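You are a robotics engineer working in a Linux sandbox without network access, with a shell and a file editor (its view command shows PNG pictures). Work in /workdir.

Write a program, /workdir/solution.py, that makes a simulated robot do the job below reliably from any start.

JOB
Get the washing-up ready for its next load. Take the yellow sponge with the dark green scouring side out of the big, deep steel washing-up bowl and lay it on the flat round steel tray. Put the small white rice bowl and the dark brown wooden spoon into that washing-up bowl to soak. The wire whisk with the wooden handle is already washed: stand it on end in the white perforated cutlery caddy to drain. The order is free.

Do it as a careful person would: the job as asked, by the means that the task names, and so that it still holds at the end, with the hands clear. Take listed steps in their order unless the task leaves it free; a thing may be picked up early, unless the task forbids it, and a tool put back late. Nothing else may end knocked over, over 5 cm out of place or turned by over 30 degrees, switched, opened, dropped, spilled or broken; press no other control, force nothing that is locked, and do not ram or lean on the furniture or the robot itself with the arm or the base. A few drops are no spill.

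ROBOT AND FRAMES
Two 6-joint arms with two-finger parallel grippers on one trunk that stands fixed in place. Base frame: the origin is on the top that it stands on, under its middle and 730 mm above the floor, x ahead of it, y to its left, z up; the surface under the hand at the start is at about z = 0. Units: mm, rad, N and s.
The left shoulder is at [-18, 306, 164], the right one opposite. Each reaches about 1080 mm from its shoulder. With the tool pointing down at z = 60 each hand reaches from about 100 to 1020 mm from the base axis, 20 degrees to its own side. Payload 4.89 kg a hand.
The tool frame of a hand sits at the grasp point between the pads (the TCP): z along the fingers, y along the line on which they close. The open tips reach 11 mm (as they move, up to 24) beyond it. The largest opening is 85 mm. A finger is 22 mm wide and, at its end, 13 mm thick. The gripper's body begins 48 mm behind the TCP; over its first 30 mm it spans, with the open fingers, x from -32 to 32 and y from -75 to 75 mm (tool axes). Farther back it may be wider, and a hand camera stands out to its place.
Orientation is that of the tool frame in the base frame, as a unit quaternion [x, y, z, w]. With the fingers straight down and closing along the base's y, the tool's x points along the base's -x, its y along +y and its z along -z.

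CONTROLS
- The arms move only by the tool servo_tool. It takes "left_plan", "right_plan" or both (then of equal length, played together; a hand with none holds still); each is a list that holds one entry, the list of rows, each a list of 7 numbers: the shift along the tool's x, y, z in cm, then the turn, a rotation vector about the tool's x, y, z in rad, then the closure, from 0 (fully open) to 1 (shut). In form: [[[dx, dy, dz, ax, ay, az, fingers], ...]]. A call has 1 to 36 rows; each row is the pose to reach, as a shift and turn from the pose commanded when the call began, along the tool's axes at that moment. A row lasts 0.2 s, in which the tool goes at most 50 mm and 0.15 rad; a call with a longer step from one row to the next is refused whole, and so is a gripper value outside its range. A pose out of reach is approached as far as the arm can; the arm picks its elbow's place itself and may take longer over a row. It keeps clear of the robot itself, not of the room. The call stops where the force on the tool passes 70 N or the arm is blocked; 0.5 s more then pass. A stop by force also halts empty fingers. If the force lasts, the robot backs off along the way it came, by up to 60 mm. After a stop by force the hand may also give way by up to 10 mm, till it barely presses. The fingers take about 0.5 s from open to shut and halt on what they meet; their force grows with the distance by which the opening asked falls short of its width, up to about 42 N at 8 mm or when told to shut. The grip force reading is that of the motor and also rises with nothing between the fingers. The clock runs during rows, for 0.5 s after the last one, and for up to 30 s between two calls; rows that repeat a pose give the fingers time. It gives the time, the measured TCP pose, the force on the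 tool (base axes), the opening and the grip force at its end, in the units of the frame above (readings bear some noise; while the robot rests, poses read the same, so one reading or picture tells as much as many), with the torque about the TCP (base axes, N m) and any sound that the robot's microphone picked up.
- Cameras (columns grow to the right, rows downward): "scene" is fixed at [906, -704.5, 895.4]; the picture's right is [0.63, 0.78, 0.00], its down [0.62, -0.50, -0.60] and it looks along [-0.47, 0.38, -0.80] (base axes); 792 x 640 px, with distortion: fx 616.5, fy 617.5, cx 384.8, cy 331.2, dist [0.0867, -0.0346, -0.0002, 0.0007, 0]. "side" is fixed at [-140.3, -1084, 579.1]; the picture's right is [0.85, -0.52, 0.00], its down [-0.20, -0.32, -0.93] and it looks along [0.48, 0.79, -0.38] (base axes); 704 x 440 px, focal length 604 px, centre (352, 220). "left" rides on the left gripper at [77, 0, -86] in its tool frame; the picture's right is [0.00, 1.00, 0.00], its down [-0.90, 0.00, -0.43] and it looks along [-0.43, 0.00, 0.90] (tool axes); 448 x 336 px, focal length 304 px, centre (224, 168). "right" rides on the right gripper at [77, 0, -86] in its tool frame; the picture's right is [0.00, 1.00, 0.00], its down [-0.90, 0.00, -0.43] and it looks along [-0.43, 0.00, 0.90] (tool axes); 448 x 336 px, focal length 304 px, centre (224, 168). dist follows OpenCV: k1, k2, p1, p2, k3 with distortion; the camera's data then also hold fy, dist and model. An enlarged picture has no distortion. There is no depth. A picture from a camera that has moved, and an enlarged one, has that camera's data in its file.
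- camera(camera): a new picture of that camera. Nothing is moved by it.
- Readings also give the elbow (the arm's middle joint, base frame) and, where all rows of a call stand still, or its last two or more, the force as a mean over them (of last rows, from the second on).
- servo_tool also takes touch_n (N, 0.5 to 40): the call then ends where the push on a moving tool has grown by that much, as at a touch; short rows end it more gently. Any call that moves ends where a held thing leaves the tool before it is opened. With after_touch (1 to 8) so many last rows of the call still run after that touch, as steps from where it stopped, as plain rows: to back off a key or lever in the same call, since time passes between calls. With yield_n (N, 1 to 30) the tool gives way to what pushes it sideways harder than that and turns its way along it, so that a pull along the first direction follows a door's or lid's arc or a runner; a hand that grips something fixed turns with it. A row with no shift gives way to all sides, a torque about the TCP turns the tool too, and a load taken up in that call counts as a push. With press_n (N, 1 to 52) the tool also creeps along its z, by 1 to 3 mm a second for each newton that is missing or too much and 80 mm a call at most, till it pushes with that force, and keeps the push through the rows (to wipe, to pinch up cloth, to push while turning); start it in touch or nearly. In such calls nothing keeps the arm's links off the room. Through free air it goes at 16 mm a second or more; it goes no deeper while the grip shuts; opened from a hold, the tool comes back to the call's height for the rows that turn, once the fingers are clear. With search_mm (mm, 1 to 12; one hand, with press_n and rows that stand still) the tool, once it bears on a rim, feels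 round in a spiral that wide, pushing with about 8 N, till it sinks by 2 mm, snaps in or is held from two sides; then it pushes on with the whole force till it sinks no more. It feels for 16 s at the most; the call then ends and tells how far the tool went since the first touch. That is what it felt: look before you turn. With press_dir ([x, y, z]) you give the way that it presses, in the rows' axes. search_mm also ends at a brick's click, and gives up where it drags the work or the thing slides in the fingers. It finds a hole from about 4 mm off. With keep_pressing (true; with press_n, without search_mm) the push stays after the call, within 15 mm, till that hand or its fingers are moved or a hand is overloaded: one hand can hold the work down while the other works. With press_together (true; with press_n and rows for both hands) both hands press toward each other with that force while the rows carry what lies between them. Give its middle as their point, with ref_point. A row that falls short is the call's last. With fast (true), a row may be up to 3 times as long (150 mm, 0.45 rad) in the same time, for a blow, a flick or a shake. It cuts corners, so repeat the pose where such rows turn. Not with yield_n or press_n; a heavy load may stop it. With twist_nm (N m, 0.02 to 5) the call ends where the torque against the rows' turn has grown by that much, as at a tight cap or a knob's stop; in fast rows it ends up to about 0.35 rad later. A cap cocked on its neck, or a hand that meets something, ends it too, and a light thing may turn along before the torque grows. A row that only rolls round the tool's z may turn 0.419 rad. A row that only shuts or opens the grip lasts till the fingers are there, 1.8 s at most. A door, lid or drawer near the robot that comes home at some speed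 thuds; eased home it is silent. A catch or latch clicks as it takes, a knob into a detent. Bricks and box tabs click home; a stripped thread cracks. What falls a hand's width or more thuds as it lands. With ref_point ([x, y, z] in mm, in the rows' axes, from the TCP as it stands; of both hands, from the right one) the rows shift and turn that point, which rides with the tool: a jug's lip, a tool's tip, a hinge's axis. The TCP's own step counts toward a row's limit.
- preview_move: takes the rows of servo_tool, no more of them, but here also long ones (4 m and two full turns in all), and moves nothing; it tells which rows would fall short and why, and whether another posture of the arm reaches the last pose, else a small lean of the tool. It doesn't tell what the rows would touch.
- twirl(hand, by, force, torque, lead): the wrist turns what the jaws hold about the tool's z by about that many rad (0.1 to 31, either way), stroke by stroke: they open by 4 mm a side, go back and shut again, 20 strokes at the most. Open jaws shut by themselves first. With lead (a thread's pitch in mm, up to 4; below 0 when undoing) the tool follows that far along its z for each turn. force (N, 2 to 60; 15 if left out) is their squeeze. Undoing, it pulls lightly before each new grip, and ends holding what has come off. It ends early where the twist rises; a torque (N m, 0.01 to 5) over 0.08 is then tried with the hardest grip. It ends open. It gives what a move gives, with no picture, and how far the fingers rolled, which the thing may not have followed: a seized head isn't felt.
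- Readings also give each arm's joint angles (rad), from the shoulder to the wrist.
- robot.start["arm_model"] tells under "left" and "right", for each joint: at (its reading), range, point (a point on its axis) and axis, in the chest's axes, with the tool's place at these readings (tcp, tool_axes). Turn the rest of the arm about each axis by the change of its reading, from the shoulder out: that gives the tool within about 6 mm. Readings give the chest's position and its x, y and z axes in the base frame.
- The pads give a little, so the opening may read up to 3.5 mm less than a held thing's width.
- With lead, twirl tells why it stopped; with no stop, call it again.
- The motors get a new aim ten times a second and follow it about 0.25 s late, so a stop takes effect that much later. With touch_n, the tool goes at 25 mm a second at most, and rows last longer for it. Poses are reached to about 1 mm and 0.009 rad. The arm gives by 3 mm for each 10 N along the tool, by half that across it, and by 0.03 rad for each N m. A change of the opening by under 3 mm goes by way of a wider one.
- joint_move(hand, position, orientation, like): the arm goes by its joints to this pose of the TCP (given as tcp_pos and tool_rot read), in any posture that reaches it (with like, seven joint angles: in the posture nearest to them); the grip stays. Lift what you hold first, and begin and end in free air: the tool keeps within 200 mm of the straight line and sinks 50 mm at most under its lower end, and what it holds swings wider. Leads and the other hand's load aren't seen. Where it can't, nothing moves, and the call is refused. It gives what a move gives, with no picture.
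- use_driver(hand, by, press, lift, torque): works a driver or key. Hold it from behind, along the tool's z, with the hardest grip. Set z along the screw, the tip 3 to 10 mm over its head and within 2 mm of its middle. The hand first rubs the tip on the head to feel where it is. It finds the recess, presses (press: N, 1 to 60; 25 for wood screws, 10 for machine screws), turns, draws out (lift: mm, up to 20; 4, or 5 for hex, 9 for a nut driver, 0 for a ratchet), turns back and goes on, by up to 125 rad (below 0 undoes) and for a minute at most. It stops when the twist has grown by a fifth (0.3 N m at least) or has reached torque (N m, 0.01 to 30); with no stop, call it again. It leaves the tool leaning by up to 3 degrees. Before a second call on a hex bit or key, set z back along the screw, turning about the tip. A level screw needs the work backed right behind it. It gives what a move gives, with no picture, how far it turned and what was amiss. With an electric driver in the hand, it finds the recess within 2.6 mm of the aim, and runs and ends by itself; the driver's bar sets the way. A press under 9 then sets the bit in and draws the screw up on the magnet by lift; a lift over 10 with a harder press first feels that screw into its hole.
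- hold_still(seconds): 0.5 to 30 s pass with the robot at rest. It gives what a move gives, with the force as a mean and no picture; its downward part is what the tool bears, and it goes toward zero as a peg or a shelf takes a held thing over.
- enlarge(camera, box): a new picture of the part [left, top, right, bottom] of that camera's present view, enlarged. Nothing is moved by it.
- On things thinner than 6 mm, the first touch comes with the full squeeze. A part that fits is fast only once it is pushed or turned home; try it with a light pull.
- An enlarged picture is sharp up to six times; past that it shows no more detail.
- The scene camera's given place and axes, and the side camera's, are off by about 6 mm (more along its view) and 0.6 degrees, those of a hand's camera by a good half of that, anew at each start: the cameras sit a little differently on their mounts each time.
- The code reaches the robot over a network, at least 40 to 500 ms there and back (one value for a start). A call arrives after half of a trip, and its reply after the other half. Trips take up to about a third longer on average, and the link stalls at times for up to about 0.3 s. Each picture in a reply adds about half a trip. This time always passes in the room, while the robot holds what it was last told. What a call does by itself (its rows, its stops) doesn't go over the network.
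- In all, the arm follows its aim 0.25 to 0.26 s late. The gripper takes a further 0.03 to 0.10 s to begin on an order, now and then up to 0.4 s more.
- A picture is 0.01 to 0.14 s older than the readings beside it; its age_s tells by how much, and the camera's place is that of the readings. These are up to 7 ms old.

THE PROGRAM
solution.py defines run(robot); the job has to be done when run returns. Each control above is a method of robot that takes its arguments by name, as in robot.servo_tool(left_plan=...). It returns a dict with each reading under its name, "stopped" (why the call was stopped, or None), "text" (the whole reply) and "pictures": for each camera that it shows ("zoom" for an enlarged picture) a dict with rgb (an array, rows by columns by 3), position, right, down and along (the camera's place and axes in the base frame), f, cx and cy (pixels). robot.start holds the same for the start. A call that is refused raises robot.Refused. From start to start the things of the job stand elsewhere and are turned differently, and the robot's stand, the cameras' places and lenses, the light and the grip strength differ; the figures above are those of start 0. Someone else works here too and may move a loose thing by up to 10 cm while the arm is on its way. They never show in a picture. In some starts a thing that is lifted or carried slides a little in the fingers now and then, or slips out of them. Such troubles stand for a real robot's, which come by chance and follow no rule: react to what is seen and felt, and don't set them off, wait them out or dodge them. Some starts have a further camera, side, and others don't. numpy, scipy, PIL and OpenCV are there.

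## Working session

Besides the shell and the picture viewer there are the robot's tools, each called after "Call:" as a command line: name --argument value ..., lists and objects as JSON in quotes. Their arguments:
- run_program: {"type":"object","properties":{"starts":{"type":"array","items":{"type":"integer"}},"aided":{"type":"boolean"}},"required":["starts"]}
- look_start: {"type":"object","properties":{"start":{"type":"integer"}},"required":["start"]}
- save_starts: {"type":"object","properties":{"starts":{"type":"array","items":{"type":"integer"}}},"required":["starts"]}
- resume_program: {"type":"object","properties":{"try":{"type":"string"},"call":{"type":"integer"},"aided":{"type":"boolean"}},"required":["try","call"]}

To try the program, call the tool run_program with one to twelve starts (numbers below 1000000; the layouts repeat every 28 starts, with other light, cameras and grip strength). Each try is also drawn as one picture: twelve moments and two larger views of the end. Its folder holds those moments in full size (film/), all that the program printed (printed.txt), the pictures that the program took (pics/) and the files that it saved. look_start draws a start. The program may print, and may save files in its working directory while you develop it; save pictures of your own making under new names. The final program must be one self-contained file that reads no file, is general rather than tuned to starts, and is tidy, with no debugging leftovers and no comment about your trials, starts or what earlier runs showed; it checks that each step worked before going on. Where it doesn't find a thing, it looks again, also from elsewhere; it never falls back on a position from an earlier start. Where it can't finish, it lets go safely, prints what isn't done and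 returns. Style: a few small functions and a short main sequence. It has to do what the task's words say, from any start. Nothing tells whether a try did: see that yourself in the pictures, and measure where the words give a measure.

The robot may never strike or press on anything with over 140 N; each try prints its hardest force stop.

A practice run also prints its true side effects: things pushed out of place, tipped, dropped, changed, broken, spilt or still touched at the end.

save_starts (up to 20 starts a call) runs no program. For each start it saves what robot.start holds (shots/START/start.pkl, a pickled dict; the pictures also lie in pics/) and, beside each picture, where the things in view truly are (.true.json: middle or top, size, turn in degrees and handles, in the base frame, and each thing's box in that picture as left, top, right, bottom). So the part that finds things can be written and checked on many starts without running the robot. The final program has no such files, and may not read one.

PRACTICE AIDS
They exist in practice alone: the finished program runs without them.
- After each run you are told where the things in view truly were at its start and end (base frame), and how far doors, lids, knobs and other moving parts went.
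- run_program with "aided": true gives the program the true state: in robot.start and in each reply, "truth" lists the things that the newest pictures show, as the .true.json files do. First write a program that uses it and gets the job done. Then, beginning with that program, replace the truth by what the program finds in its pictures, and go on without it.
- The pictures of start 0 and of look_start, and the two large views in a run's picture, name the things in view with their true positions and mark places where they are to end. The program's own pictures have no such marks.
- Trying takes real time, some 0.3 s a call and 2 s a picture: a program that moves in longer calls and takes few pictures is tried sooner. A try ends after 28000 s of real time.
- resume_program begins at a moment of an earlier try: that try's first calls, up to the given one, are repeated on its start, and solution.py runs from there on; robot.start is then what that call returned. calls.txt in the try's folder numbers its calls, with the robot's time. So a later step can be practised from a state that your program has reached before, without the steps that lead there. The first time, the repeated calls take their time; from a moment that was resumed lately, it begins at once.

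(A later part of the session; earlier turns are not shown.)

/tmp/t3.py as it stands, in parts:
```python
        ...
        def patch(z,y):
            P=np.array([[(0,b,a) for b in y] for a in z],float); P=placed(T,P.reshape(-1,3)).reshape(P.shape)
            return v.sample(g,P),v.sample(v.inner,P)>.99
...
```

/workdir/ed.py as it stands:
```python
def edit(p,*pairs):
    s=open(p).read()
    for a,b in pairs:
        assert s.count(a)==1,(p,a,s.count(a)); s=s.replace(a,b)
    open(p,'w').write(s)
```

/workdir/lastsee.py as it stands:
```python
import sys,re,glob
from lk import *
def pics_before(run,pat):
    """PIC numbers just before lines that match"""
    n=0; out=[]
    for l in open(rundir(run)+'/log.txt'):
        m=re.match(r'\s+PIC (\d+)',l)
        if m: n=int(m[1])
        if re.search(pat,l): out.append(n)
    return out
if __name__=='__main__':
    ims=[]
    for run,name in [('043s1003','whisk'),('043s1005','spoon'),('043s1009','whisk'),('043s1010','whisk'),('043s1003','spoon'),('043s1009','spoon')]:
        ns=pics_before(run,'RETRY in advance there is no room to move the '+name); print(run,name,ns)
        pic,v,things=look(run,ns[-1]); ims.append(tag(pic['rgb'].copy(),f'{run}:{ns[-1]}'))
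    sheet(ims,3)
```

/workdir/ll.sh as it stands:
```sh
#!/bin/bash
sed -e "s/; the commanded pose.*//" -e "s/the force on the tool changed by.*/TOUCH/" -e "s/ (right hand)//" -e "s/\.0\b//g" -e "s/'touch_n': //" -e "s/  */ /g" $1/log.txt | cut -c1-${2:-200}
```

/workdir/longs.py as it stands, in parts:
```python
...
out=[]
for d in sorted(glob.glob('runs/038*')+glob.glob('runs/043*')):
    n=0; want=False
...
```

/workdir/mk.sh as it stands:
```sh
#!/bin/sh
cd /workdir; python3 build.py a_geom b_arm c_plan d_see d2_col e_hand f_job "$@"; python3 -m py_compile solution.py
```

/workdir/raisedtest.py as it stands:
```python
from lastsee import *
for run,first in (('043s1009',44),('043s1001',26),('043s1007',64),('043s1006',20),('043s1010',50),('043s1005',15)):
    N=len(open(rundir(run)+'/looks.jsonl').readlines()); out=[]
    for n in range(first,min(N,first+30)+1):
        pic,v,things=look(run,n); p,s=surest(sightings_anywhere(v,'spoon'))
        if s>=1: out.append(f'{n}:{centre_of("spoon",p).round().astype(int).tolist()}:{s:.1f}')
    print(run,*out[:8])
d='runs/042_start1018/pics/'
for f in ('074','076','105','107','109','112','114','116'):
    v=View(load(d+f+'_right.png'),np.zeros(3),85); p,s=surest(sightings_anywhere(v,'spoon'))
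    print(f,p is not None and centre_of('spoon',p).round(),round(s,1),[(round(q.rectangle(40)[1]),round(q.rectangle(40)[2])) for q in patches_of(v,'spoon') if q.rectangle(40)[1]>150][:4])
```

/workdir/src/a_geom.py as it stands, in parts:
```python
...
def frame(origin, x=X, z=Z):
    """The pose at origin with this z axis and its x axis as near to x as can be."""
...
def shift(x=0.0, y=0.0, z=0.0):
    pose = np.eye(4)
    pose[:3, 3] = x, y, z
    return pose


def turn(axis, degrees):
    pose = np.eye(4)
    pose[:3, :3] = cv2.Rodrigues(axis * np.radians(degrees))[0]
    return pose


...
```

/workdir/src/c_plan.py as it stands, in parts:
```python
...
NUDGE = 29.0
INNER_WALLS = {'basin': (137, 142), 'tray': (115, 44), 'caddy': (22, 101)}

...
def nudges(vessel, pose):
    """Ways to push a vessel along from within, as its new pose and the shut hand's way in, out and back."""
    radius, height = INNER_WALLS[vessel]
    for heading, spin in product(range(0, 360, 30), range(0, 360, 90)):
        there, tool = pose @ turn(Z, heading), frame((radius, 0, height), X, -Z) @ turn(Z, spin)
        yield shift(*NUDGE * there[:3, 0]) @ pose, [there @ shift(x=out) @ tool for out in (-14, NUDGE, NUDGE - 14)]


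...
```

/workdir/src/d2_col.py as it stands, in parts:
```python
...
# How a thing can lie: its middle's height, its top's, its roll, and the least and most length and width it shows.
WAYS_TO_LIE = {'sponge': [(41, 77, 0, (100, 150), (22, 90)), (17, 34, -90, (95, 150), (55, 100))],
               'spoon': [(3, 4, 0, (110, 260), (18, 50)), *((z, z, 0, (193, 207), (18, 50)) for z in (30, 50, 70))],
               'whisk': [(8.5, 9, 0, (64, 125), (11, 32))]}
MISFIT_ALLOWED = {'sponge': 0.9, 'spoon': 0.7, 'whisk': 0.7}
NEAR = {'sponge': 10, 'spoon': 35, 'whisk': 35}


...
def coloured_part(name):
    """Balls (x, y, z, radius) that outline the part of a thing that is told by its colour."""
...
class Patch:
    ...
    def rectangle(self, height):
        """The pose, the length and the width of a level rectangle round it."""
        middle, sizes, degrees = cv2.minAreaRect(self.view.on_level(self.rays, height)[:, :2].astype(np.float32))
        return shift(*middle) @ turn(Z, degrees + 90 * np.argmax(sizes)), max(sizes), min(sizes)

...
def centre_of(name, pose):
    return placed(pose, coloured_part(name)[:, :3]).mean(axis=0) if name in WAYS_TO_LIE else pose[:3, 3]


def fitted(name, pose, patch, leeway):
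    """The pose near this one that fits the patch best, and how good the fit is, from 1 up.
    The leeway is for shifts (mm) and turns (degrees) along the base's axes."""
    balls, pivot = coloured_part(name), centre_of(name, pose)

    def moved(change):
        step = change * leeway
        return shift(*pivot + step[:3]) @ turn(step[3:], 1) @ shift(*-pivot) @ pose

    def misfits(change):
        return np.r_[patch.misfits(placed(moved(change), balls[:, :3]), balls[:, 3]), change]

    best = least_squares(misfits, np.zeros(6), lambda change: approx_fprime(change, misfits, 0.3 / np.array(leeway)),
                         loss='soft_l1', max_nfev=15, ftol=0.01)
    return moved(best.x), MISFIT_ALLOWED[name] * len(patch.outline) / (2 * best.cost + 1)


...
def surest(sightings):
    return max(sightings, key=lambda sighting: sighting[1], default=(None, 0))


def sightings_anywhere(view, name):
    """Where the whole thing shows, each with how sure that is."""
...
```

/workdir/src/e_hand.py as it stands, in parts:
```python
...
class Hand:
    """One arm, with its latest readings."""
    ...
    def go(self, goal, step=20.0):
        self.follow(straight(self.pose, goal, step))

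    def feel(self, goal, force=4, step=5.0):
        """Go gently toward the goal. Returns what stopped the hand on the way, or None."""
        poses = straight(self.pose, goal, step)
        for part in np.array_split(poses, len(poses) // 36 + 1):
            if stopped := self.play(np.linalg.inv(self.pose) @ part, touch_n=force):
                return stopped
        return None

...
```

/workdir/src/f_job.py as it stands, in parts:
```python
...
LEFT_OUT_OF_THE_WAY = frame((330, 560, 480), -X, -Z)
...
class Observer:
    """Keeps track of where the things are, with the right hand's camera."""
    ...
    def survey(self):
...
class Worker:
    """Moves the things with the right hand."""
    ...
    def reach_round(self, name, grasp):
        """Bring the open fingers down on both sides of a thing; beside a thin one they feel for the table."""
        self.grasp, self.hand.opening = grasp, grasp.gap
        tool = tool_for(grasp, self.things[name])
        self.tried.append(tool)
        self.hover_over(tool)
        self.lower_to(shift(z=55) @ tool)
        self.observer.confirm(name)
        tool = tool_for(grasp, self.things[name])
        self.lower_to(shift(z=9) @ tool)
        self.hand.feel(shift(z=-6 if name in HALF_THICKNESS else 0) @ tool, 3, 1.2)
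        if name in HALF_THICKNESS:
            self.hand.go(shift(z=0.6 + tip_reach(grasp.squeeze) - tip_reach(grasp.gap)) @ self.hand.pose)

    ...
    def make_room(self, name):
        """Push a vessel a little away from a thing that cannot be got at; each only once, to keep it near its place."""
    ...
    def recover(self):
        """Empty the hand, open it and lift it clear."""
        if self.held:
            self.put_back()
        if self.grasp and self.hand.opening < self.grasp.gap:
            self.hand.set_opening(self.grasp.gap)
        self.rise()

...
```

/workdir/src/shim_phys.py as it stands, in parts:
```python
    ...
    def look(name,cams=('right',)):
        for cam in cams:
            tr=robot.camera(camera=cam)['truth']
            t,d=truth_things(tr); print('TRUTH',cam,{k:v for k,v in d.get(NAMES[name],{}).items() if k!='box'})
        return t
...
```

View /tmp/m.png

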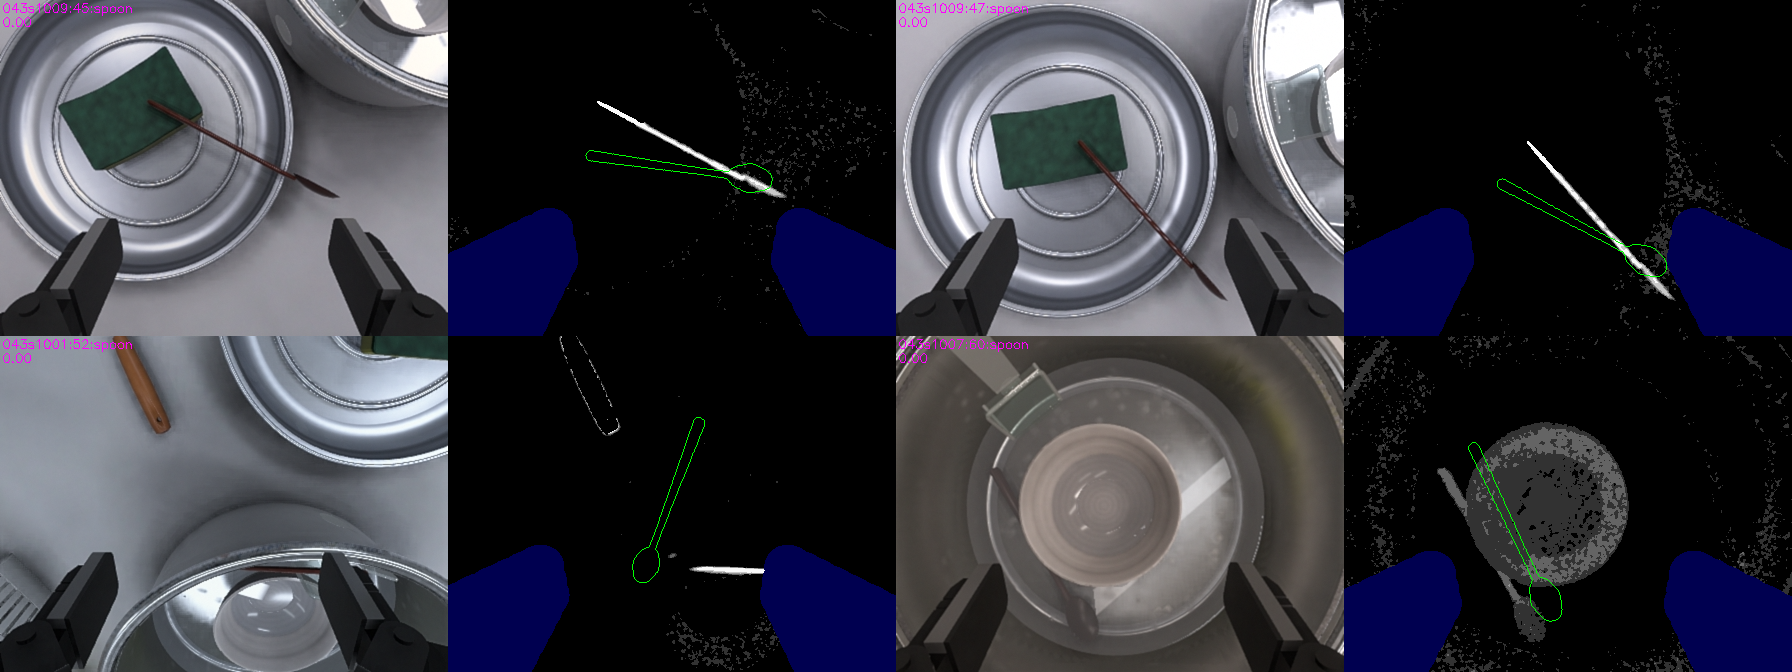

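```bash
cd /workdir && export OMP_NUM_THREADS=1 OPENBLAS_NUM_THREADS=1 && python3 - <<'E'
from ed import edit
edit('src/d2_col.py',("""WAYS_TO_LIE = {'sponge': [(41, 77, 0, (100, 150), (22, 90)), (17, 34, -90, (95, 150), (55, 100))],
               'spoon': [(3, 4, 0, (110, 260), (18, 50)), *((z, z, 0, (193, 207), (18, 50)) for z in (30, 50, 70))],
               'whisk': [(8.5, 9, 0, (64, 125), (11, 32))]}
MISFIT_ALLOWED = {'sponge': 0.9, 'spoon': 0.7, 'whisk': 0.7}
NEAR = {'sponge': 10, 'spoon': 35, 'whisk': 35}
""","""# A spoon that lies on top of something tells its height by its length, and may have rolled onto its edge.
ON_TOP = [(z, z, 0, (193, 207), (5, 50)) for z in (30, 45, 60, 75)]
WAYS_TO_LIE = {'sponge': [(41, 77, 0, (100, 150), (22, 90)), (17, 34, -90, (95, 150), (55, 100))],
               'spoon': [(3, 4, 0, (110, 260), (18, 50)), *ON_TOP], 'whisk': [(8.5, 9, 0, (64, 125), (11, 32))]}
MISFIT_ALLOWED = {'sponge': 0.9, 'spoon': 0.7, 'whisk': 0.7}
NEAR = {'sponge': 10, 'spoon': 35, 'whisk': 35}
"""),("""    balls, pivot = coloured_part(name), centre_of(name, pose)

""","""    balls, pivot = coloured_part(name), centre_of(name, pose)
    if name == 'spoon' and pivot[2] > 20 and patch.rectangle(pivot[2])[2] < 18:
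        balls = np.column_stack([balls[:, :3], np.sqrt(balls[:, 3]) + 0.5])

"""))
E
python3 raisedtest.py; cat > fptest.py <<'E'
from lastsee import *
from multiprocessing import Pool
def one(d):
    out=[]; N=len(open(d+'/looks.jsonl').readlines())
    for n in range(1,N+1):
        pic,v,things=look(d,n); p,s=surest(sightings_anywhere(v,'spoon'))
        if s>=1 and p[2,3]>10: out.append(f'{n}:{centre_of("spoon",p).round().astype(int).tolist()}:{s:.1f}'.replace(' ',''))
    return d[-13:],N,out
with Pool(2) as P:
    for r in P.imap(one,sorted(glob.glob('runs/028*')+glob.glob('runs/038*')+glob.glob('runs/040*')+glob.glob('runs/043*'))):
        if r[2]: print(r[0],r[1],*r[2][:7])
E
time python3 fptest.py
```

```text
043s1009 45:[518, -173, 45]:3.6 47:[519, -173, 45]:3.2 48:[518, -173, 45]:2.3 49:[523, -170, 30]:2.8 51:[522, -173, 30]:4.8 53:[523, -172, 30]:3.3 73:[517, -174, 45]:3.4
043s1001 26:[421, -250, 3]:3.2
043s1007
043s1006 26:[553, -301, 60]:2.3
043s1010 52:[536, -377, 60]:2.3 53:[529, -374, 60]:1.4 54:[526, -373, 60]:1.1 56:[533, -375, 75]:1.6 58:[528, -373, 60]:1.6 59:[536, -385, 45]:3.6
043s1005 17:[498, -248, 30]:1.6 44:[497, -249, 3]:1.4
074 False 0 []
076 [ 514. -248.    3.] 1.0 [(207, 124), (180, 27), (178, 24), (174, 17)]
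105 False 0 []
107 False 0 [(206, 114), (179, 10), (176, 7), (173, 6)]
109 [ 508. -238.   30.] 3.4 [(206, 97), (189, 10), (187, 7), (184, 6)]
112 [ 504. -238.   60.] 2.9 [(217, 33), (209, 9), (205, 7), (172, 5)]
114 False 0 [(184, 23), (181, 9), (176, 7)]
116 False 0 [(190, 148)]
s/028_start47 25 2:[580,-879,30]:1.2
s/038_start38 43 2:[562,-886,45]:1.3 22:[459,-185,30]:1.5 23:[462,-187,30]:1.5 24:[451,-199,45]:2.6
s/038_start40 31 2:[562,-882,45]:1.8
s/038_start43 38 2:[559,-954,30]:1.6
s/038_start49 28 2:[559,-882,45]:1.2
043_start1000 74 2:[566,-898,30]:1.3 58:[442,-237,30]:2.8 66:[547,-355,75]:1.9 67:[543,-353,60]:2.6 68:[547,-356,75]:2.1 69:[544,-357,75]:1.3 70:[545,-357,75]:2.3
043_start1001 105 17:[461,-257,30]:2.3 81:[615,-291,45]:2.9
043_start1002 69 2:[565,-899,30]:1.6 49:[553,-418,60]:4.8 50:[550,-417,60]:5.1 51:[553,-418,60]:2.8 54:[551,-415,60]:11.4 56:[548,-416,60]:4.9 57:[551,-424,45]:5.1
043_start1003 63 42:[501,-297,30]:1.5 44:[505,-296,45]:2.0 45:[503,-293,45]:2.1 49:[549,-460,75]:5.6 50:[550,-463,75]:5.1 51:[548,-460,75]:4.5 52:[547,-460,75]:3.3
043_start1004 78 21:[446,-326,30]:1.6 23:[446,-327,30]:2.4 24:[446,-326,30]:1.5 26:[444,-327,30]:3.2 60:[536,-518,75]:3.7 61:[541,-519,75]:2.8 62:[536,-519,75]:3.1
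043_start1005 46 17:[498,-248,30]:1.6
043_start1006 71 26:[553,-301,60]:2.3
043_start1007 108 2:[559,-940,30]:1.1
043_start1008 82 51:[531,-511,75]:5.3 52:[535,-511,75]:6.0 53:[531,-512,75]:4.0 54:[530,-510,75]:4.8 55:[531,-511,75]:4.8 56:[539,-509,60]:3.3 57:[532,-509,75]:8.8
043_start1009 95 45:[518,-173,45]:3.6 47:[519,-173,45]:3.2 48:[518,-173,45]:2.3 49:[523,-170,30]:2.8 51:[522,-173,30]:4.8 53:[523,-172,30]:3.3 73:[517,-174,45]:3.4
043_start1010 92 52:[536,-377,60]:2.3 53:[529,-374,60]:1.4 54:[526,-373,60]:1.1 56:[533,-375,75]:1.6 58:[528,-373,60]:1.6 59:[536,-385,45]:3.6 85:[525,-374,45]:2.4
043_start1018 76 62:[532,-405,75]:2.8 63:[535,-405,75]:3.6 64:[531,-404,75]:3.3 65:[531,-404,75]:4.5 66:[531,-405,75]:3.7 67:[534,-405,75]:5.3 68:[531,-402,60]:8.3
real	3m38.511s
user	6m40.049s
sys	0m11.107s
```

```bash
cd /workdir && export OMP_NUM_THREADS=1 OPENBLAS_NUM_THREADS=1 && python3 - <<'E'
from ed import edit
edit('src/f_job.py',("self.hand.feel(shift(z=-6 if name","self.hand.feel(shift(z=-14 if name"))
E
cat > src/shim_nudge.py <<'E'

def run(robot):
    hand=Hand(robot,'right'); observer=Observer(robot,hand); worker=Worker(hand,observer)
    Hand(robot,'left').go(LEFT_OUT_OF_THE_WAY,40); observer.survey()
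    things=observer.things; rng=np.random.default_rng(int(things['caddy'][0,3]))
    for vessel,radius in (('basin',160),('tray',150),('caddy',55)):
        for _ in range(8):
            at=things[vessel]@turn(Z,rng.uniform(100,260) if vessel!='caddy' else rng.uniform(0,360))
            worker.unmoved=[vessel]; things['spoon']=at@frame((radius,-100,3),Z,Y); observer.done={'spoon'}
            try: worker.make_room('spoon'); break
            except Retry as e: print(vessel,e); worker.recover()
E
./mk.sh shim_log shim_nudge
```

```text
(no output)
```

Call:
run_program --starts '[1001,1003,1006,1009]'

```text
start 1001: the program ran to its end; ended at 138 s after 45 calls; force stops 0; side effects: none; picture: runs/046_start1001/film.png
truly, at the start (base frame, mm): scouring sponge middle [645.0, -421.0, 41.0]; round steel tray top [557.0, -66.0, 3.0], turned -91.0 degrees; rice bowl middle [173.0, -192.0, 31.0], turned -132.0 degrees; steel washing bowl top [595.0, -427.0, 3.0], turned -90.0 degrees; wooden eating spoon middle [333.0, -225.0, 4.0], turned -94.0 degrees; wire egg whisk middle [184.0, -52.0, 9.0], turned 178.0 degrees; cutlery caddy top [291.0, -496.0, 2.0], turned 141.0 degrees; round steel tray middle [557.0, -66.0, 20.0], turned -91.0 degrees; cutlery caddy middle [287.0, -493.0, 54.0], turned 140.0 degrees; plastic cup middle [400.0, -650.0, 56.0], turned -90.0 degrees; measuring jug middle [500.0, 220.0, 73.0], turned 60.0 degrees; lid middle [595.0, 355.0, 282.0], turned 90.0 degrees
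truly, at the end (base frame, mm): scouring sponge middle [665.0, -433.0, 40.0]; round steel tray top [573.0, -74.0, 3.0], turned -91.0 degrees; rice bowl middle [173.0, -192.0, 31.0], turned -132.0 degrees; wooden eating spoon middle [333.0, -225.0, 4.0], turned -94.0 degrees; wire egg whisk middle [184.0, -52.0, 9.0], turned 178.0 degrees; cutlery caddy top [321.0, -500.0, 2.0], turned 138.0 degrees; cutlery caddy middle [317.0, -496.0, 54.0], turned 137.0 degrees; plastic cup middle [400.0, -650.0, 56.0], turned -90.0 degrees; lid middle [595.0, 355.0, 282.0], turned 90.0 degrees; spray bottle middle [230.0, 560.0, 135.0], turned 30.0 degrees; steel washing bowl middle [617.0, -421.0, 69.0], turned -90.0 degrees

start 1003: the program ran to its end; ended at 133 s after 42 calls; force stops 0; side effects: none; picture: runs/046_start1003/film.png
truly, at the start (base frame, mm): scouring sponge middle [645.0, -521.0, 41.0]; round steel tray top [585.0, -200.0, 3.0], turned -90.0 degrees; rice bowl middle [102.0, -134.0, 31.0], turned 99.0 degrees; steel washing bowl top [595.0, -527.0, 3.0], turned -90.0 degrees; wooden eating spoon middle [319.0, -176.0, 4.0], turned -89.0 degrees; wire egg whisk middle [386.0, -211.0, 9.0], turned 77.0 degrees; cutlery caddy top [267.0, -485.0, 2.0], turned -99.0 degrees; steel washing bowl middle [595.0, -507.0, 69.0], turned -90.0 degrees; measuring jug middle [500.0, 120.0, 73.0], turned 60.0 degrees; plastic cup middle [400.0, -750.0, 56.0], turned -90.0 degrees; olive oil bottle middle [595.0, 255.0, 144.0], turned 90.0 degrees; round steel tray middle [585.0, -200.0, 20.0], turned -90.0 degrees; cutlery caddy middle [266.0, -490.0, 54.0], turned -100.0 degrees; mug middle [780.0, 82.0, 48.0], turned -90.0 degrees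; chopping board middle [515.0, -993.0, 160.0], turned 0.0 degrees; chopping board middle [525.0, -993.0, 160.0], turned 0.0 degrees
truly, at the end (base frame, mm): scouring sponge middle [667.0, -534.0, 40.0]; round steel tray top [595.0, -182.0, 3.0], turned -90.0 degrees; rice bowl middle [102.0, -134.0, 31.0], turned 99.0 degrees; steel washing bowl top [620.0, -542.0, 3.0], turned -90.0 degrees; wooden eating spoon middle [319.0, -176.0, 4.0], turned -89.0 degrees; wire egg whisk middle [386.0, -211.0, 9.0], turned 77.0 degrees; cutlery caddy top [293.0, -458.0, 2.0], turned -97.0 degrees; cutlery caddy middle [292.0, -463.0, 54.0], turned -98.0 degrees; plastic cup middle [400.0, -750.0, 56.0], turned -90.0 degrees; steel washing bowl middle [620.0, -522.0, 69.0], turned -90.0 degrees

start 1006: the program ran to its end; ended at 156 s after 60 calls; force stops 0; side effects: none; picture: runs/046_start1006/film.png
truly, at the start (base frame, mm): scouring sponge middle [645.0, -421.0, 41.0]; round steel tray top [607.0, -61.0, 3.0], turned 93.0 degrees; rice bowl middle [172.0, -222.0, 31.0], turned 118.0 degrees; steel washing bowl top [595.0, -427.0, 3.0], turned -90.0 degrees; wooden eating spoon middle [300.0, -130.0, 4.0], turned -90.0 degrees; wire egg whisk middle [373.0, -131.0, 9.0], turned 86.0 degrees; cutlery caddy top [236.0, -392.0, 2.0], turned 127.0 degrees; round steel tray middle [607.0, -61.0, 20.0], turned 93.0 degrees; measuring jug middle [500.0, 220.0, 73.0], turned 60.0 degrees; steel washing bowl middle [595.0, -407.0, 69.0], turned -90.0 degrees; lid middle [595.0, 355.0, 282.0], turned 90.0 degrees; plastic cup middle [400.0, -650.0, 56.0], turned -90.0 degrees
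truly, at the end (base frame, mm): scouring sponge middle [667.0, -434.0, 40.0]; round steel tray top [615.0, -46.0, 3.0], turned 93.0 degrees; rice bowl middle [172.0, -222.0, 31.0], turned 118.0 degrees; wooden eating spoon middle [300.0, -130.0, 4.0], turned -90.0 degrees; wire egg whisk middle [373.0, -131.0, 9.0], turned 86.0 degrees; cutlery caddy top [236.0, -392.0, 2.0], turned 127.0 degrees; cutlery caddy middle [233.0, -388.0, 54.0], turned 126.0 degrees; plastic cup middle [400.0, -650.0, 56.0], turned -90.0 degrees; lid middle [595.0, 355.0, 282.0], turned 90.0 degrees; spray bottle middle [230.0, 560.0, 135.0], turned 30.0 degrees; steel washing bowl middle [620.0, -423.0, 69.0], turned -89.0 degrees
caddy there is no room to move the spoon
caddy there is no room to move the spoon
caddy there is no room to move the spoon
caddy there is no room to move the spoon
caddy there is no room to move the spoon
caddy there is no room to move the spoon
caddy there is no room to move the spoon
caddy there is no room to move the spoon

start 1009: the program ran to its end; ended at 122 s after 42 calls; force stops 0; side effects: none; picture: runs/046_start1009/film.png
truly, at the start (base frame, mm): scouring sponge middle [645.0, -421.0, 41.0]; round steel tray top [585.0, -100.0, 3.0], turned -90.0 degrees; rice bowl middle [130.0, -232.0, 31.0], turned -177.0 degrees; steel washing bowl top [595.0, -427.0, 3.0], turned -90.0 degrees; wooden eating spoon middle [253.0, -43.0, 4.0], turned -132.0 degrees; wire egg whisk middle [380.0, -129.0, 9.0], turned 90.0 degrees; cutlery caddy top [326.0, -461.0, 2.0], turned 69.0 degrees; round steel tray middle [585.0, -100.0, 20.0], turned -90.0 degrees; plastic cup middle [400.0, -650.0, 56.0], turned -90.0 degrees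; measuring jug middle [500.0, 220.0, 73.0], turned 60.0 degrees; chopping board middle [515.0, -893.0, 160.0], turned 0.0 degrees; chopping board middle [525.0, -893.0, 160.0], turned 0.0 degrees; cutlery caddy middle [328.0, -456.0, 54.0], turned 68.0 degrees
truly, at the end (base frame, mm): scouring sponge middle [656.0, -442.0, 40.0]; round steel tray top [608.0, -100.0, 3.0], turned -90.0 degrees; rice bowl middle [130.0, -232.0, 31.0], turned -177.0 degrees; steel washing bowl top [607.0, -451.0, 3.0], turned -90.0 degrees; wooden eating spoon middle [253.0, -43.0, 4.0], turned -132.0 degrees; wire egg whisk middle [380.0, -129.0, 9.0], turned 90.0 degrees; cutlery caddy top [312.0, -472.0, 2.0], turned 69.0 degrees; cutlery caddy middle [313.0, -467.0, 54.0], turned 68.0 degrees; plastic cup middle [400.0, -650.0, 56.0], turned -90.0 degrees; steel washing bowl middle [607.0, -431.0, 69.0], turned -90.0 degrees; spray bottle middle [230.0, 560.0, 135.0], turned 30.0 degrees
```

```bash
cd /workdir && for s in 1003 1009; do ./ll.sh runs/046_start$s 150 | grep -v "see\|PIC\|locate" | grep -B1 -A1 " {35}\|RETRY"; done; ./ll.sh runs/046_start1006 150 | grep -B1 -A1 " {35}"
```

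```text
 61.9 10 {4} [704.8, -565.7, 141.7] F [0.2, -0.3, 0.4] gap 0 18.8 
 67 22 {35} [741.6, -585, 144] F [-5.9, 3.4, 4.1] gap 0 18.6 
 68.1 2 [730.5, -579.6, 141.8] F [0, -0.6, 0.8] gap 0 18.5 
--
 91.2 30 {4} [635.5, -111.2, 45.1] F [-0.8, 0.4, -0.3] gap 0 17.5 
 96.4 22 {35} [658.1, -75.9, 42.6] F [-0.2, -0.2, 1.1] gap 0 12.5 
 97.5 2 [651.9, -87.3, 42.6] F [0.2, -0.2, 0] gap 0 18.4 
--
 121.1 19 {4} [273.2, -478.8, 101.7] F [-0.2, 0.3, 0] gap 0.2 18.6 
 126.2 22 {35} [302.5, -446.2, 101.2] F [-0.9, -0.4, 3.9] gap 0.2 13.3 
 127.3 2 [292.7, -456, 101] F [0.5, 0, -0.2] gap 0.2 18.6 
 51.8 11 {4} [657.8, -511.9, 140.7] F [-0.3, -0.8, -1] gap 0.1 32.2 
 56.9 22 {35} [678.3, -547.2, 142.8] F [-4.1, 6.7, 4.6] gap 0.1 32.9 
 57.9 2 [671.7, -537.5, 141.4] F [-0.4, -0.7, -0.1] gap 0.1 31.3 
--
 81.9 31 {4} [687.9, -99.6, 42.3] F [0.6, -0.2, 1.9] gap 0.1 34.9 
 87.1 23 {35} [731.4, -101.2, 44.2] F [-0.4, 0.2, 1] gap 0.1 34.3 
 88.2 2 [717, -101.2, 44.2] F [0, 0.7, -0.2] gap 0.1 34.2 
--
 110.3 19 {4} [320.4, -466.6, 100.7] F [-0.1, 0.5, -0.3] gap 0 34.5 
 115.3 22 {35} [287.4, -491.7, 102.5] F [1.6, 0.4, 5.3] gap 0 33.5 
 116.4 2 [298.2, -484.1, 101.9] F [-0.6, 0.3, 6] gap 0 33 
 56.5 11 {4} [702.7, -470.2, 141.7] F [0.4, -0.5, 0.3] gap 0 35.8 
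 61.6 22 {35} [738.5, -490.3, 143.2] F [-3.6, 3.5, 1.1] gap 0 35.6 
 62.8 2 [726.2, -484.1, 140.4] F [-0.2, -0.4, 0.4] gap 0 35 
--
 100.9 30 {4} [658.5, 25.8, 44.7] F [-0.5, 0, 1.2] gap 0 33.7 
 106.1 22 {35} [679.2, 61.5, 45.5] F [-0.3, 0.1, 1.4] gap 0 33.9 
 107.3 2 [671.4, 49.7, 44.8] F [-0.2, -0.7, 0.1] gap 0 34 
```

```bash
cd /workdir && export OMP_NUM_THREADS=1 OPENBLAS_NUM_THREADS=1 && python3 - <<'E'
from ed import edit
edit('src/c_plan.py',("'tray': (115, 44), 'caddy': (22, 101)}","'tray': (120, 44), 'caddy': (20, 101)}"),
("product(range(0, 360, 30), range(0, 360, 90)):\n        there, tool","product(range(0, 360, 30), (0, 180)):\n        there, tool"))
E
./mk.sh shim_log shim_drop2
```

```text
(no output)
```

Call:
run_program --starts '[1001,1003,1005,1006,1007,1009,1010,1011,1012,1013]'

```text
start 1001: the program ran to its end; ended at 1067 s after 355 calls; force stops 0; side effects: whisk was dropped, not set down; picture: runs/047_start1001/film.png
truly, at the start (base frame, mm): scouring sponge middle [645.0, -421.0, 41.0]; round steel tray top [557.0, -66.0, 3.0], turned -91.0 degrees; rice bowl middle [173.0, -192.0, 31.0], turned -132.0 degrees; steel washing bowl top [595.0, -427.0, 3.0], turned -90.0 degrees; wooden eating spoon middle [333.0, -225.0, 4.0], turned -94.0 degrees; wire egg whisk middle [184.0, -52.0, 9.0], turned 178.0 degrees; cutlery caddy top [291.0, -496.0, 2.0], turned 141.0 degrees; round steel tray middle [557.0, -66.0, 20.0], turned -91.0 degrees; cutlery caddy middle [287.0, -493.0, 54.0], turned 140.0 degrees; plastic cup middle [400.0, -650.0, 56.0], turned -90.0 degrees; measuring jug middle [500.0, 220.0, 73.0], turned 60.0 degrees; lid middle [595.0, 355.0, 282.0], turned 90.0 degrees
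truly, at the end (base frame, mm): scouring sponge middle [568.0, -60.0, 24.0]; round steel tray top [557.0, -66.0, 3.0], turned -91.0 degrees; rice bowl middle [588.0, -392.0, 35.0], turned -170.0 degrees; steel washing bowl top [595.0, -427.0, 3.0], turned -90.0 degrees; wooden eating spoon middle [558.0, -447.0, 7.0], turned 136.0 degrees; wire egg whisk middle [279.0, -479.0, 83.0], turned 79.0 degrees; cutlery caddy top [285.0, -507.0, 2.0], turned 137.0 degrees; lid middle [595.0, 355.0, 282.0], turned 90.0 degrees; spray bottle middle [230.0, 560.0, 135.0], turned 30.0 degrees
spoon: test drop
spoon: the spoon has moved
whisk: test drop
whisk: test drop
spoon: test drop
spoon: the spoon is nowhere to be seen
spoon: the spoon is nowhere to be seen
spoon: the basin is nowhere to be seen
Not done: spoon

start 1003: the program ran to its end; ended at 1168 s after 418 calls; force stops 0; side effects: whisk was dropped, not set down; picture: runs/047_start1003/film.png
truly, at the start (base frame, mm): scouring sponge middle [645.0, -521.0, 41.0]; round steel tray top [585.0, -200.0, 3.0], turned -90.0 degrees; rice bowl middle [102.0, -134.0, 31.0], turned 99.0 degrees; steel washing bowl top [595.0, -527.0, 3.0], turned -90.0 degrees; wooden eating spoon middle [319.0, -176.0, 4.0], turned -89.0 degrees; wire egg whisk middle [386.0, -211.0, 9.0], turned 77.0 degrees; cutlery caddy top [267.0, -485.0, 2.0], turned -99.0 degrees; steel washing bowl middle [595.0, -507.0, 69.0], turned -90.0 degrees; measuring jug middle [500.0, 120.0, 73.0], turned 60.0 degrees; plastic cup middle [400.0, -750.0, 56.0], turned -90.0 degrees; olive oil bottle middle [595.0, 255.0, 144.0], turned 90.0 degrees; round steel tray middle [585.0, -200.0, 20.0], turned -90.0 degrees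; cutlery caddy middle [266.0, -490.0, 54.0], turned -100.0 degrees; mug middle [780.0, 82.0, 48.0], turned -90.0 degrees; chopping board middle [515.0, -993.0, 160.0], turned 0.0 degrees; chopping board middle [525.0, -993.0, 160.0], turned 0.0 degrees
truly, at the end (base frame, mm): scouring sponge middle [600.0, -201.0, 24.0]; round steel tray top [585.0, -200.0, 3.0], turned -90.0 degrees; rice bowl middle [586.0, -493.0, 35.0], turned 21.0 degrees; steel washing bowl top [595.0, -527.0, 3.0], turned -90.0 degrees; wooden eating spoon middle [534.0, -535.0, 8.0], turned -65.0 degrees; wire egg whisk middle [265.0, -495.0, 92.0], turned -166.0 degrees; cutlery caddy top [267.0, -485.0, 2.0], turned -99.0 degrees
spoon: the fingers missed the spoon
spoon: test drop
spoon: test drop
whisk: test drop
spoon: test drop
spoon: the spoon is nowhere to be seen
whisk: test drop
spoon: stopped in row 10 (right hand): the held thing left the tool; the commanded pose is now the measured one
spoon: the spoon is nowhere to be seen
Not done: spoon

start 1005: the program ran to its end; ended at 660 s after 233 calls; force stops 0; side effects: whisk was dropped, not set down; picture: runs/047_start1005/film.png
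truly, at the start (base frame, mm): scouring sponge middle [645.0, -421.0, 41.0]; round steel tray top [588.0, -51.0, 3.0], turned -89.0 degrees; rice bowl middle [33.0, -213.0, 31.0], turned -47.0 degrees; steel washing bowl top [595.0, -427.0, 3.0], turned -90.0 degrees; wooden eating spoon middle [305.0, -179.0, 4.0], turned -94.0 degrees; wire egg whisk middle [243.0, -140.0, 9.0], turned 90.0 degrees; cutlery caddy top [217.0, -400.0, 2.0], turned -23.0 degrees; round steel tray middle [588.0, -51.0, 20.0], turned -89.0 degrees; measuring jug middle [500.0, 220.0, 73.0], turned 60.0 degrees; cutlery caddy middle [222.0, -402.0, 54.0], turned -24.0 degrees
truly, at the end (base frame, mm): scouring sponge middle [599.0, -53.0, 24.0]; round steel tray top [588.0, -51.0, 3.0], turned -89.0 degrees; rice bowl middle [582.0, -401.0, 35.0], turned -116.0 degrees; steel washing bowl top [595.0, -427.0, 3.0], turned -90.0 degrees; wooden eating spoon middle [529.0, -380.0, 71.0], turned -134.0 degrees; wire egg whisk middle [211.0, -410.0, 92.0], turned 62.0 degrees; steel washing bowl middle [595.0, -407.0, 69.0], turned -90.0 degrees; plastic cup middle [400.0, -650.0, 56.0], turned -90.0 degrees; cutlery caddy middle [222.0, -402.0, 54.0], turned -24.0 degrees; round steel tray middle [588.0, -51.0, 20.0], turned -89.0 degrees
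spoon: stopped in row 5 (right hand): the held thing left the tool; the commanded pose is now the measured one
spoon: the fingers missed the spoon
spoon: stopped in row 1 (right hand): the held thing left the tool; the commanded pose is now the measured one
whisk: test drop
whisk: test drop
spoon: test drop
All done.

start 1006: the program ran to its end; ended at 997 s after 349 calls; force stops 0; side effects: whisk was dropped, not set down; picture: runs/047_start1006/film.png
truly, at the start (base frame, mm): scouring sponge middle [645.0, -421.0, 41.0]; round steel tray top [607.0, -61.0, 3.0], turned 93.0 degrees; rice bowl middle [172.0, -222.0, 31.0], turned 118.0 degrees; steel washing bowl top [595.0, -427.0, 3.0], turned -90.0 degrees; wooden eating spoon middle [300.0, -130.0, 4.0], turned -90.0 degrees; wire egg whisk middle [373.0, -131.0, 9.0], turned 86.0 degrees; cutlery caddy top [236.0, -392.0, 2.0], turned 127.0 degrees; round steel tray middle [607.0, -61.0, 20.0], turned 93.0 degrees; measuring jug middle [500.0, 220.0, 73.0], turned 60.0 degrees; steel washing bowl middle [595.0, -407.0, 69.0], turned -90.0 degrees; lid middle [595.0, 355.0, 282.0], turned 90.0 degrees; plastic cup middle [400.0, -650.0, 56.0], turned -90.0 degrees
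truly, at the end (base frame, mm): scouring sponge middle [620.0, -63.0, 24.0]; round steel tray top [601.0, -61.0, 3.0], turned 93.0 degrees; rice bowl middle [587.0, -419.0, 35.0], turned 176.0 degrees; steel washing bowl top [595.0, -427.0, 3.0], turned -90.0 degrees; wooden eating spoon middle [570.0, -374.0, 8.0], turned 179.0 degrees; wire egg whisk middle [229.0, -395.0, 92.0], turned 174.0 degrees; cutlery caddy top [236.0, -392.0, 2.0], turned 127.0 degrees; lid middle [595.0, 355.0, 282.0], turned 90.0 degrees; spray bottle middle [230.0, 560.0, 135.0], turned 30.0 degrees
spoon: test drop
spoon: test drop
whisk: the whisk has moved
whisk: test drop
whisk: test drop
spoon: the spoon is nowhere to be seen
spoon: the spoon is nowhere to be seen
spoon: the spoon is nowhere to be seen
Not done: spoon

start 1007: the program ran to its end; ended at 744 s after 264 calls; force stops 0; side effects: whisk is still touched; picture: runs/047_start1007/film.png
truly, at the start (base frame, mm): scouring sponge middle [645.0, -471.0, 41.0]; round steel tray top [585.0, -150.0, 3.0], turned -90.0 degrees; rice bowl middle [66.0, -169.0, 31.0], turned 118.0 degrees; steel washing bowl top [595.0, -477.0, 3.0], turned -90.0 degrees; wooden eating spoon middle [247.0, -180.0, 4.0], turned -93.0 degrees; wire egg whisk middle [326.0, -262.0, 9.0], turned -80.0 degrees; cutlery caddy top [233.0, -388.0, 2.0], turned 104.0 degrees; measuring jug middle [500.0, 170.0, 73.0], turned 60.0 degrees; round steel tray middle [585.0, -150.0, 20.0], turned -90.0 degrees; cutlery caddy middle [232.0, -383.0, 54.0], turned 103.0 degrees; olive oil bottle middle [595.0, 305.0, 144.0], turned 90.0 degrees; mug middle [780.0, 132.0, 48.0], turned -90.0 degrees; steel washing bowl middle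 [595.0, -457.0, 69.0], turned -90.0 degrees; plastic cup middle [400.0, -700.0, 56.0], turned -90.0 degrees
truly, at the end (base frame, mm): scouring sponge middle [597.0, -142.0, 24.0]; round steel tray top [585.0, -150.0, 3.0], turned -90.0 degrees; rice bowl middle [602.0, -467.0, 35.0], turned -74.0 degrees; steel washing bowl top [595.0, -477.0, 3.0], turned -90.0 degrees; wooden eating spoon middle [569.0, -450.0, 8.0], turned -126.0 degrees; wire egg whisk middle [191.0, -364.0, 48.0], turned -152.0 degrees; cutlery caddy top [235.0, -394.0, 2.0], turned 108.0 degrees; cutlery caddy middle [233.0, -389.0, 54.0], turned 107.0 degrees
spoon: test drop
spoon: test drop
spoon: test drop
whisk: test drop
whisk: the whisk is nowhere to be seen
whisk: there is no room to move the whisk
whisk: there is no room to move the whisk
whisk: there is no room to move the whisk
Not done: whisk

start 1009: the program ran to its end; ended at 1275 s after 453 calls; force stops 0; side effects: whisk was dropped, not set down; picture: runs/047_start1009/film.png
truly, at the start (base frame, mm): scouring sponge middle [645.0, -421.0, 41.0]; round steel tray top [585.0, -100.0, 3.0], turned -90.0 degrees; rice bowl middle [130.0, -232.0, 31.0], turned -177.0 degrees; steel washing bowl top [595.0, -427.0, 3.0], turned -90.0 degrees; wooden eating spoon middle [253.0, -43.0, 4.0], turned -132.0 degrees; wire egg whisk middle [380.0, -129.0, 9.0], turned 90.0 degrees; cutlery caddy top [326.0, -461.0, 2.0], turned 69.0 degrees; round steel tray middle [585.0, -100.0, 20.0], turned -90.0 degrees; plastic cup middle [400.0, -650.0, 56.0], turned -90.0 degrees; measuring jug middle [500.0, 220.0, 73.0], turned 60.0 degrees; chopping board middle [515.0, -893.0, 160.0], turned 0.0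 degrees; chopping board middle [525.0, -893.0, 160.0], turned 0.0 degrees; cutlery caddy middle [328.0, -456.0, 54.0], turned 68.0 degrees
truly, at the end (base frame, mm): scouring sponge middle [600.0, -103.0, 24.0]; round steel tray top [586.0, -100.0, 3.0], turned -90.0 degrees; rice bowl middle [585.0, -409.0, 35.0], turned -179.0 degrees; steel washing bowl top [595.0, -427.0, 3.0], turned -90.0 degrees; wooden eating spoon middle [566.0, -356.0, 8.0], turned -159.0 degrees; wire egg whisk middle [331.0, -467.0, 92.0], turned 122.0 degrees; cutlery caddy top [334.0, -461.0, 2.0], turned 72.0 degrees; spray bottle middle [230.0, 560.0, 135.0], turned 30.0 degrees
spoon: test drop
spoon: stopped in row 9 (right hand): the held thing left the tool; the commanded pose is now the measured one
bowl: the arm did not arrive
whisk: test drop
whisk: test drop
spoon: the fingers missed the spoon
spoon: test drop
spoon: test drop
spoon: the spoon is nowhere to be seen
spoon: the spoon is nowhere to be seen
Not done: spoon

start 1010: the program ran to its end; ended at 1003 s after 314 calls; force stops 0; side effects: steel lid was pushed out of place; picture: runs/047_start1010/film.png
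truly, at the start (base frame, mm): scouring sponge middle [645.0, -421.0, 41.0]; round steel tray top [585.0, -100.0, 3.0], turned -90.0 degrees; rice bowl middle [100.0, -242.0, 31.0], turned -72.0 degrees; steel washing bowl top [595.0, -427.0, 3.0], turned -90.0 degrees; wooden eating spoon middle [300.0, -130.0, 4.0], turned -90.0 degrees; wire egg whisk middle [366.0, -67.0, 9.0], turned 95.0 degrees; cutlery caddy top [365.0, -339.0, 2.0], turned 77.0 degrees; plastic cup middle [400.0, -650.0, 56.0], turned -90.0 degrees; measuring jug middle [500.0, 220.0, 73.0], turned 60.0 degrees; lid middle [595.0, 355.0, 282.0], turned 90.0 degrees; round steel tray middle [585.0, -100.0, 20.0], turned -90.0 degrees; cutlery caddy middle [366.0, -334.0, 54.0], turned 76.0 degrees; steel washing bowl middle [595.0, -407.0, 69.0], turned -90.0 degrees; chopping board middle [515.0, -893.0, 160.0], turned 0.0 degrees; chopping board middle [525.0, -893.0, 160.0], turned 0.0 degrees
truly, at the end (base frame, mm): scouring sponge middle [551.0, -85.0, 24.0]; round steel tray top [534.0, -85.0, 3.0], turned -83.0 degrees; rice bowl middle [593.0, -432.0, 35.0], turned -111.0 degrees; steel washing bowl top [607.0, -452.0, 3.0], turned -90.0 degrees; wooden eating spoon middle [541.0, -421.0, 69.0], turned -87.0 degrees; wire egg whisk middle [527.0, -271.0, 8.0], turned 10.0 degrees; cutlery caddy top [365.0, -339.0, 2.0], turned 77.0 degrees; spray bottle trigger middle [198.0, 542.0, 225.0], turned to -0.0 degrees (shut 0.0, open 20.0); cutlery caddy middle [366.0, -334.0, 54.0], turned 76.0 degrees; lid middle [595.0, 355.0, 282.0], turned 90.0 degrees; spray bottle middle [230.0, 560.0, 135.0], turned 30.0 degrees; steel washing bowl middle [607.0, -432.0, 69.0], turned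 -90.0 degrees; plastic cup middle [400.0, -650.0, 56.0], turned -90.0 degrees
truly, parts that move: spray bottle trigger turns from 0 (shut) to 20 (open) degrees: -0 at the start, -0 to -0 on the way, -0 at the end
spoon: stopped in row 4 (right hand): the held thing left the tool; the commanded pose is now the measured one
spoon: test drop
spoon: the spoon has moved
whisk: test drop
whisk: there is no room to move the whisk
spoon: test drop
spoon: the spoon is nowhere to be seen
whisk: there is no room to move the whisk
whisk: there is no room to move the whisk
whisk: there is no room to move the whisk
Not done: whisk

start 1011: the program ran to its end; ended at 1192 s after 458 calls; force stops 0; side effects: whisk was dropped, not set down; picture: runs/047_start1011/film.png
truly, at the start (base frame, mm): scouring sponge middle [595.0, -471.0, 41.0]; round steel tray top [672.0, -106.0, 3.0], turned 87.0 degrees; rice bowl middle [52.0, -181.0, 31.0], turned -123.0 degrees; steel washing bowl top [545.0, -477.0, 3.0], turned -90.0 degrees; wooden eating spoon middle [242.0, -255.0, 4.0], turned 121.0 degrees; wire egg whisk middle [420.0, -79.0, 9.0], turned 76.0 degrees; cutlery caddy top [304.0, -473.0, 2.0], turned 135.0 degrees; lid middle [545.0, 305.0, 282.0], turned 90.0 degrees; cutlery caddy middle [301.0, -469.0, 54.0], turned 134.0 degrees; steel washing bowl middle [545.0, -457.0, 69.0], turned -90.0 degrees; measuring jug middle [450.0, 170.0, 73.0], turned 60.0 degrees
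truly, at the end (base frame, mm): scouring sponge middle [688.0, -115.0, 24.0]; round steel tray top [672.0, -106.0, 3.0], turned 87.0 degrees; rice bowl middle [567.0, -415.0, 35.0], turned 152.0 degrees; steel washing bowl top [545.0, -449.0, 3.0], turned -90.0 degrees; wooden eating spoon middle [462.0, -329.0, 90.0], turned 70.0 degrees; wire egg whisk middle [502.0, -379.0, 44.0], turned 77.0 degrees; cutlery caddy top [304.0, -473.0, 2.0], turned 135.0 degrees; spray bottle trigger middle [148.0, 492.0, 225.0], turned to -0.0 degrees (shut 0.0, open 20.0); cutlery caddy middle [301.0, -469.0, 54.0], turned 134.0 degrees; lid middle [545.0, 305.0, 282.0], turned 90.0 degrees; steel washing bowl middle [545.0, -429.0, 69.0], turned -90.0 degrees; plastic cup middle [350.0, -700.0, 56.0], turned -90.0 degrees; spray bottle middle [180.0, 510.0, 135.0], turned 30.0 degrees
truly, parts that move: spray bottle trigger turns from 0 (shut) to 20 (open) degrees: -0 at the start, -0 to -0 on the way, -0 at the end
spoon: test drop
spoon: test drop
spoon: test drop
spoon: the spoon is nowhere to be seen
whisk: test drop
whisk: test drop
whisk: there is no room to move the whisk
spoon: the spoon is nowhere to be seen
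spoon: the spoon is nowhere to be seen
whisk: there is no room to move the whisk
spoon: the spoon is nowhere to be seen
whisk: there is no room to move the whisk
Not done: spoon, whisk

start 1012: the program ran to its end; ended at 597 s after 221 calls; force stops 0; side effects: whisk was dropped, not set down; picture: runs/047_start1012/film.png
truly, at the start (base frame, mm): scouring sponge middle [645.0, -471.0, 41.0]; round steel tray top [605.0, -99.0, 3.0], turned -1.0 degrees; rice bowl middle [76.0, -248.0, 31.0], turned 82.0 degrees; steel washing bowl top [595.0, -477.0, 3.0], turned -90.0 degrees; wooden eating spoon middle [199.0, -315.0, 4.0], turned 92.0 degrees; wire egg whisk middle [358.0, -190.0, 9.0], turned -82.0 degrees; cutlery caddy top [294.0, -438.0, 2.0], turned 123.0 degrees; lid middle [595.0, 305.0, 282.0], turned 90.0 degrees; cutlery caddy middle [291.0, -434.0, 54.0], turned 122.0 degrees; plastic cup middle [400.0, -700.0, 56.0], turned -90.0 degrees; measuring jug middle [500.0, 170.0, 73.0], turned 60.0 degrees; steel washing bowl middle [595.0, -457.0, 69.0], turned -90.0 degrees
truly, at the end (base frame, mm): scouring sponge middle [618.0, -98.0, 24.0]; round steel tray top [605.0, -99.0, 3.0], turned -1.0 degrees; rice bowl middle [611.0, -455.0, 35.0], turned 176.0 degrees; steel washing bowl top [595.0, -477.0, 3.0], turned -90.0 degrees; wooden eating spoon middle [566.0, -457.0, 8.0], turned 90.0 degrees; wire egg whisk middle [285.0, -450.0, 92.0], turned 162.0 degrees; cutlery caddy top [295.0, -449.0, 2.0], turned 122.0 degrees; spray bottle trigger middle [198.0, 492.0, 225.0], turned to -0.0 degrees (shut 0.0, open 20.0); cutlery caddy middle [292.0, -445.0, 54.0], turned 121.0 degrees; spray bottle middle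 [230.0, 510.0, 135.0], turned 30.0 degrees; steel washing bowl middle [595.0, -457.0, 69.0], turned -90.0 degrees; plastic cup middle [400.0, -700.0, 56.0], turned -90.0 degrees; lid middle [595.0, 305.0, 282.0], turned 90.0 degrees
truly, parts that move: spray bottle trigger turns from 0 (shut) to 20 (open) degrees: -0 at the start, -0 to -0 on the way, -0 at the end
spoon: test drop
spoon: test drop
spoon: test drop
whisk: test drop
whisk: test drop
All done.

start 1013: the program ran to its end; ended at 512 s after 200 calls; force stops 0; side effects: whisk was dropped, not set down; picture: runs/047_start1013/film.png
truly, at the start (base frame, mm): scouring sponge middle [645.0, -421.0, 41.0]; round steel tray top [585.0, -100.0, 3.0], turned -90.0 degrees; rice bowl middle [40.0, -192.0, 31.0], turned 89.0 degrees; steel washing bowl top [595.0, -427.0, 3.0], turned -90.0 degrees; wooden eating spoon middle [244.0, -141.0, 4.0], turned 112.0 degrees; wire egg whisk middle [404.0, -67.0, 9.0], turned 88.0 degrees; lid middle [595.0, 355.0, 282.0], turned 90.0 degrees; measuring jug middle [500.0, 220.0, 73.0], turned 60.0 degrees; plastic cup middle [400.0, -650.0, 56.0], turned -90.0 degrees; round steel tray middle [585.0, -100.0, 20.0], turned -90.0 degrees; steel washing bowl middle [595.0, -407.0, 69.0], turned -90.0 degrees; cutlery caddy middle [286.0, -355.0, 54.0], turned 180.0 degrees
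truly, at the end (base frame, mm): scouring sponge middle [602.0, -96.0, 24.0]; round steel tray top [586.0, -100.0, 3.0], turned -90.0 degrees; rice bowl middle [613.0, -390.0, 35.0], turned -56.0 degrees; steel washing bowl top [595.0, -427.0, 3.0], turned -90.0 degrees; wooden eating spoon middle [563.0, -407.0, 8.0], turned 153.0 degrees; wire egg whisk middle [289.0, -359.0, 92.0], turned -142.0 degrees; spray bottle trigger middle [198.0, 542.0, 225.0], turned to -0.0 degrees (shut 0.0, open 20.0); cutlery caddy middle [286.0, -354.0, 54.0], turned 180.0 degrees; lid middle [595.0, 355.0, 282.0], turned 90.0 degrees; spray bottle middle [230.0, 560.0, 135.0], turned 30.0 degrees; steel washing bowl middle [595.0, -407.0, 69.0], turned -90.0 degrees
truly, parts that move: spray bottle trigger turns from 0 (shut) to 20 (open) degrees: -0 at the start, -0 to -0 on the way, -0 at the end
spoon: test drop
spoon: test drop
whisk: test drop
whisk: test drop
All done.
```

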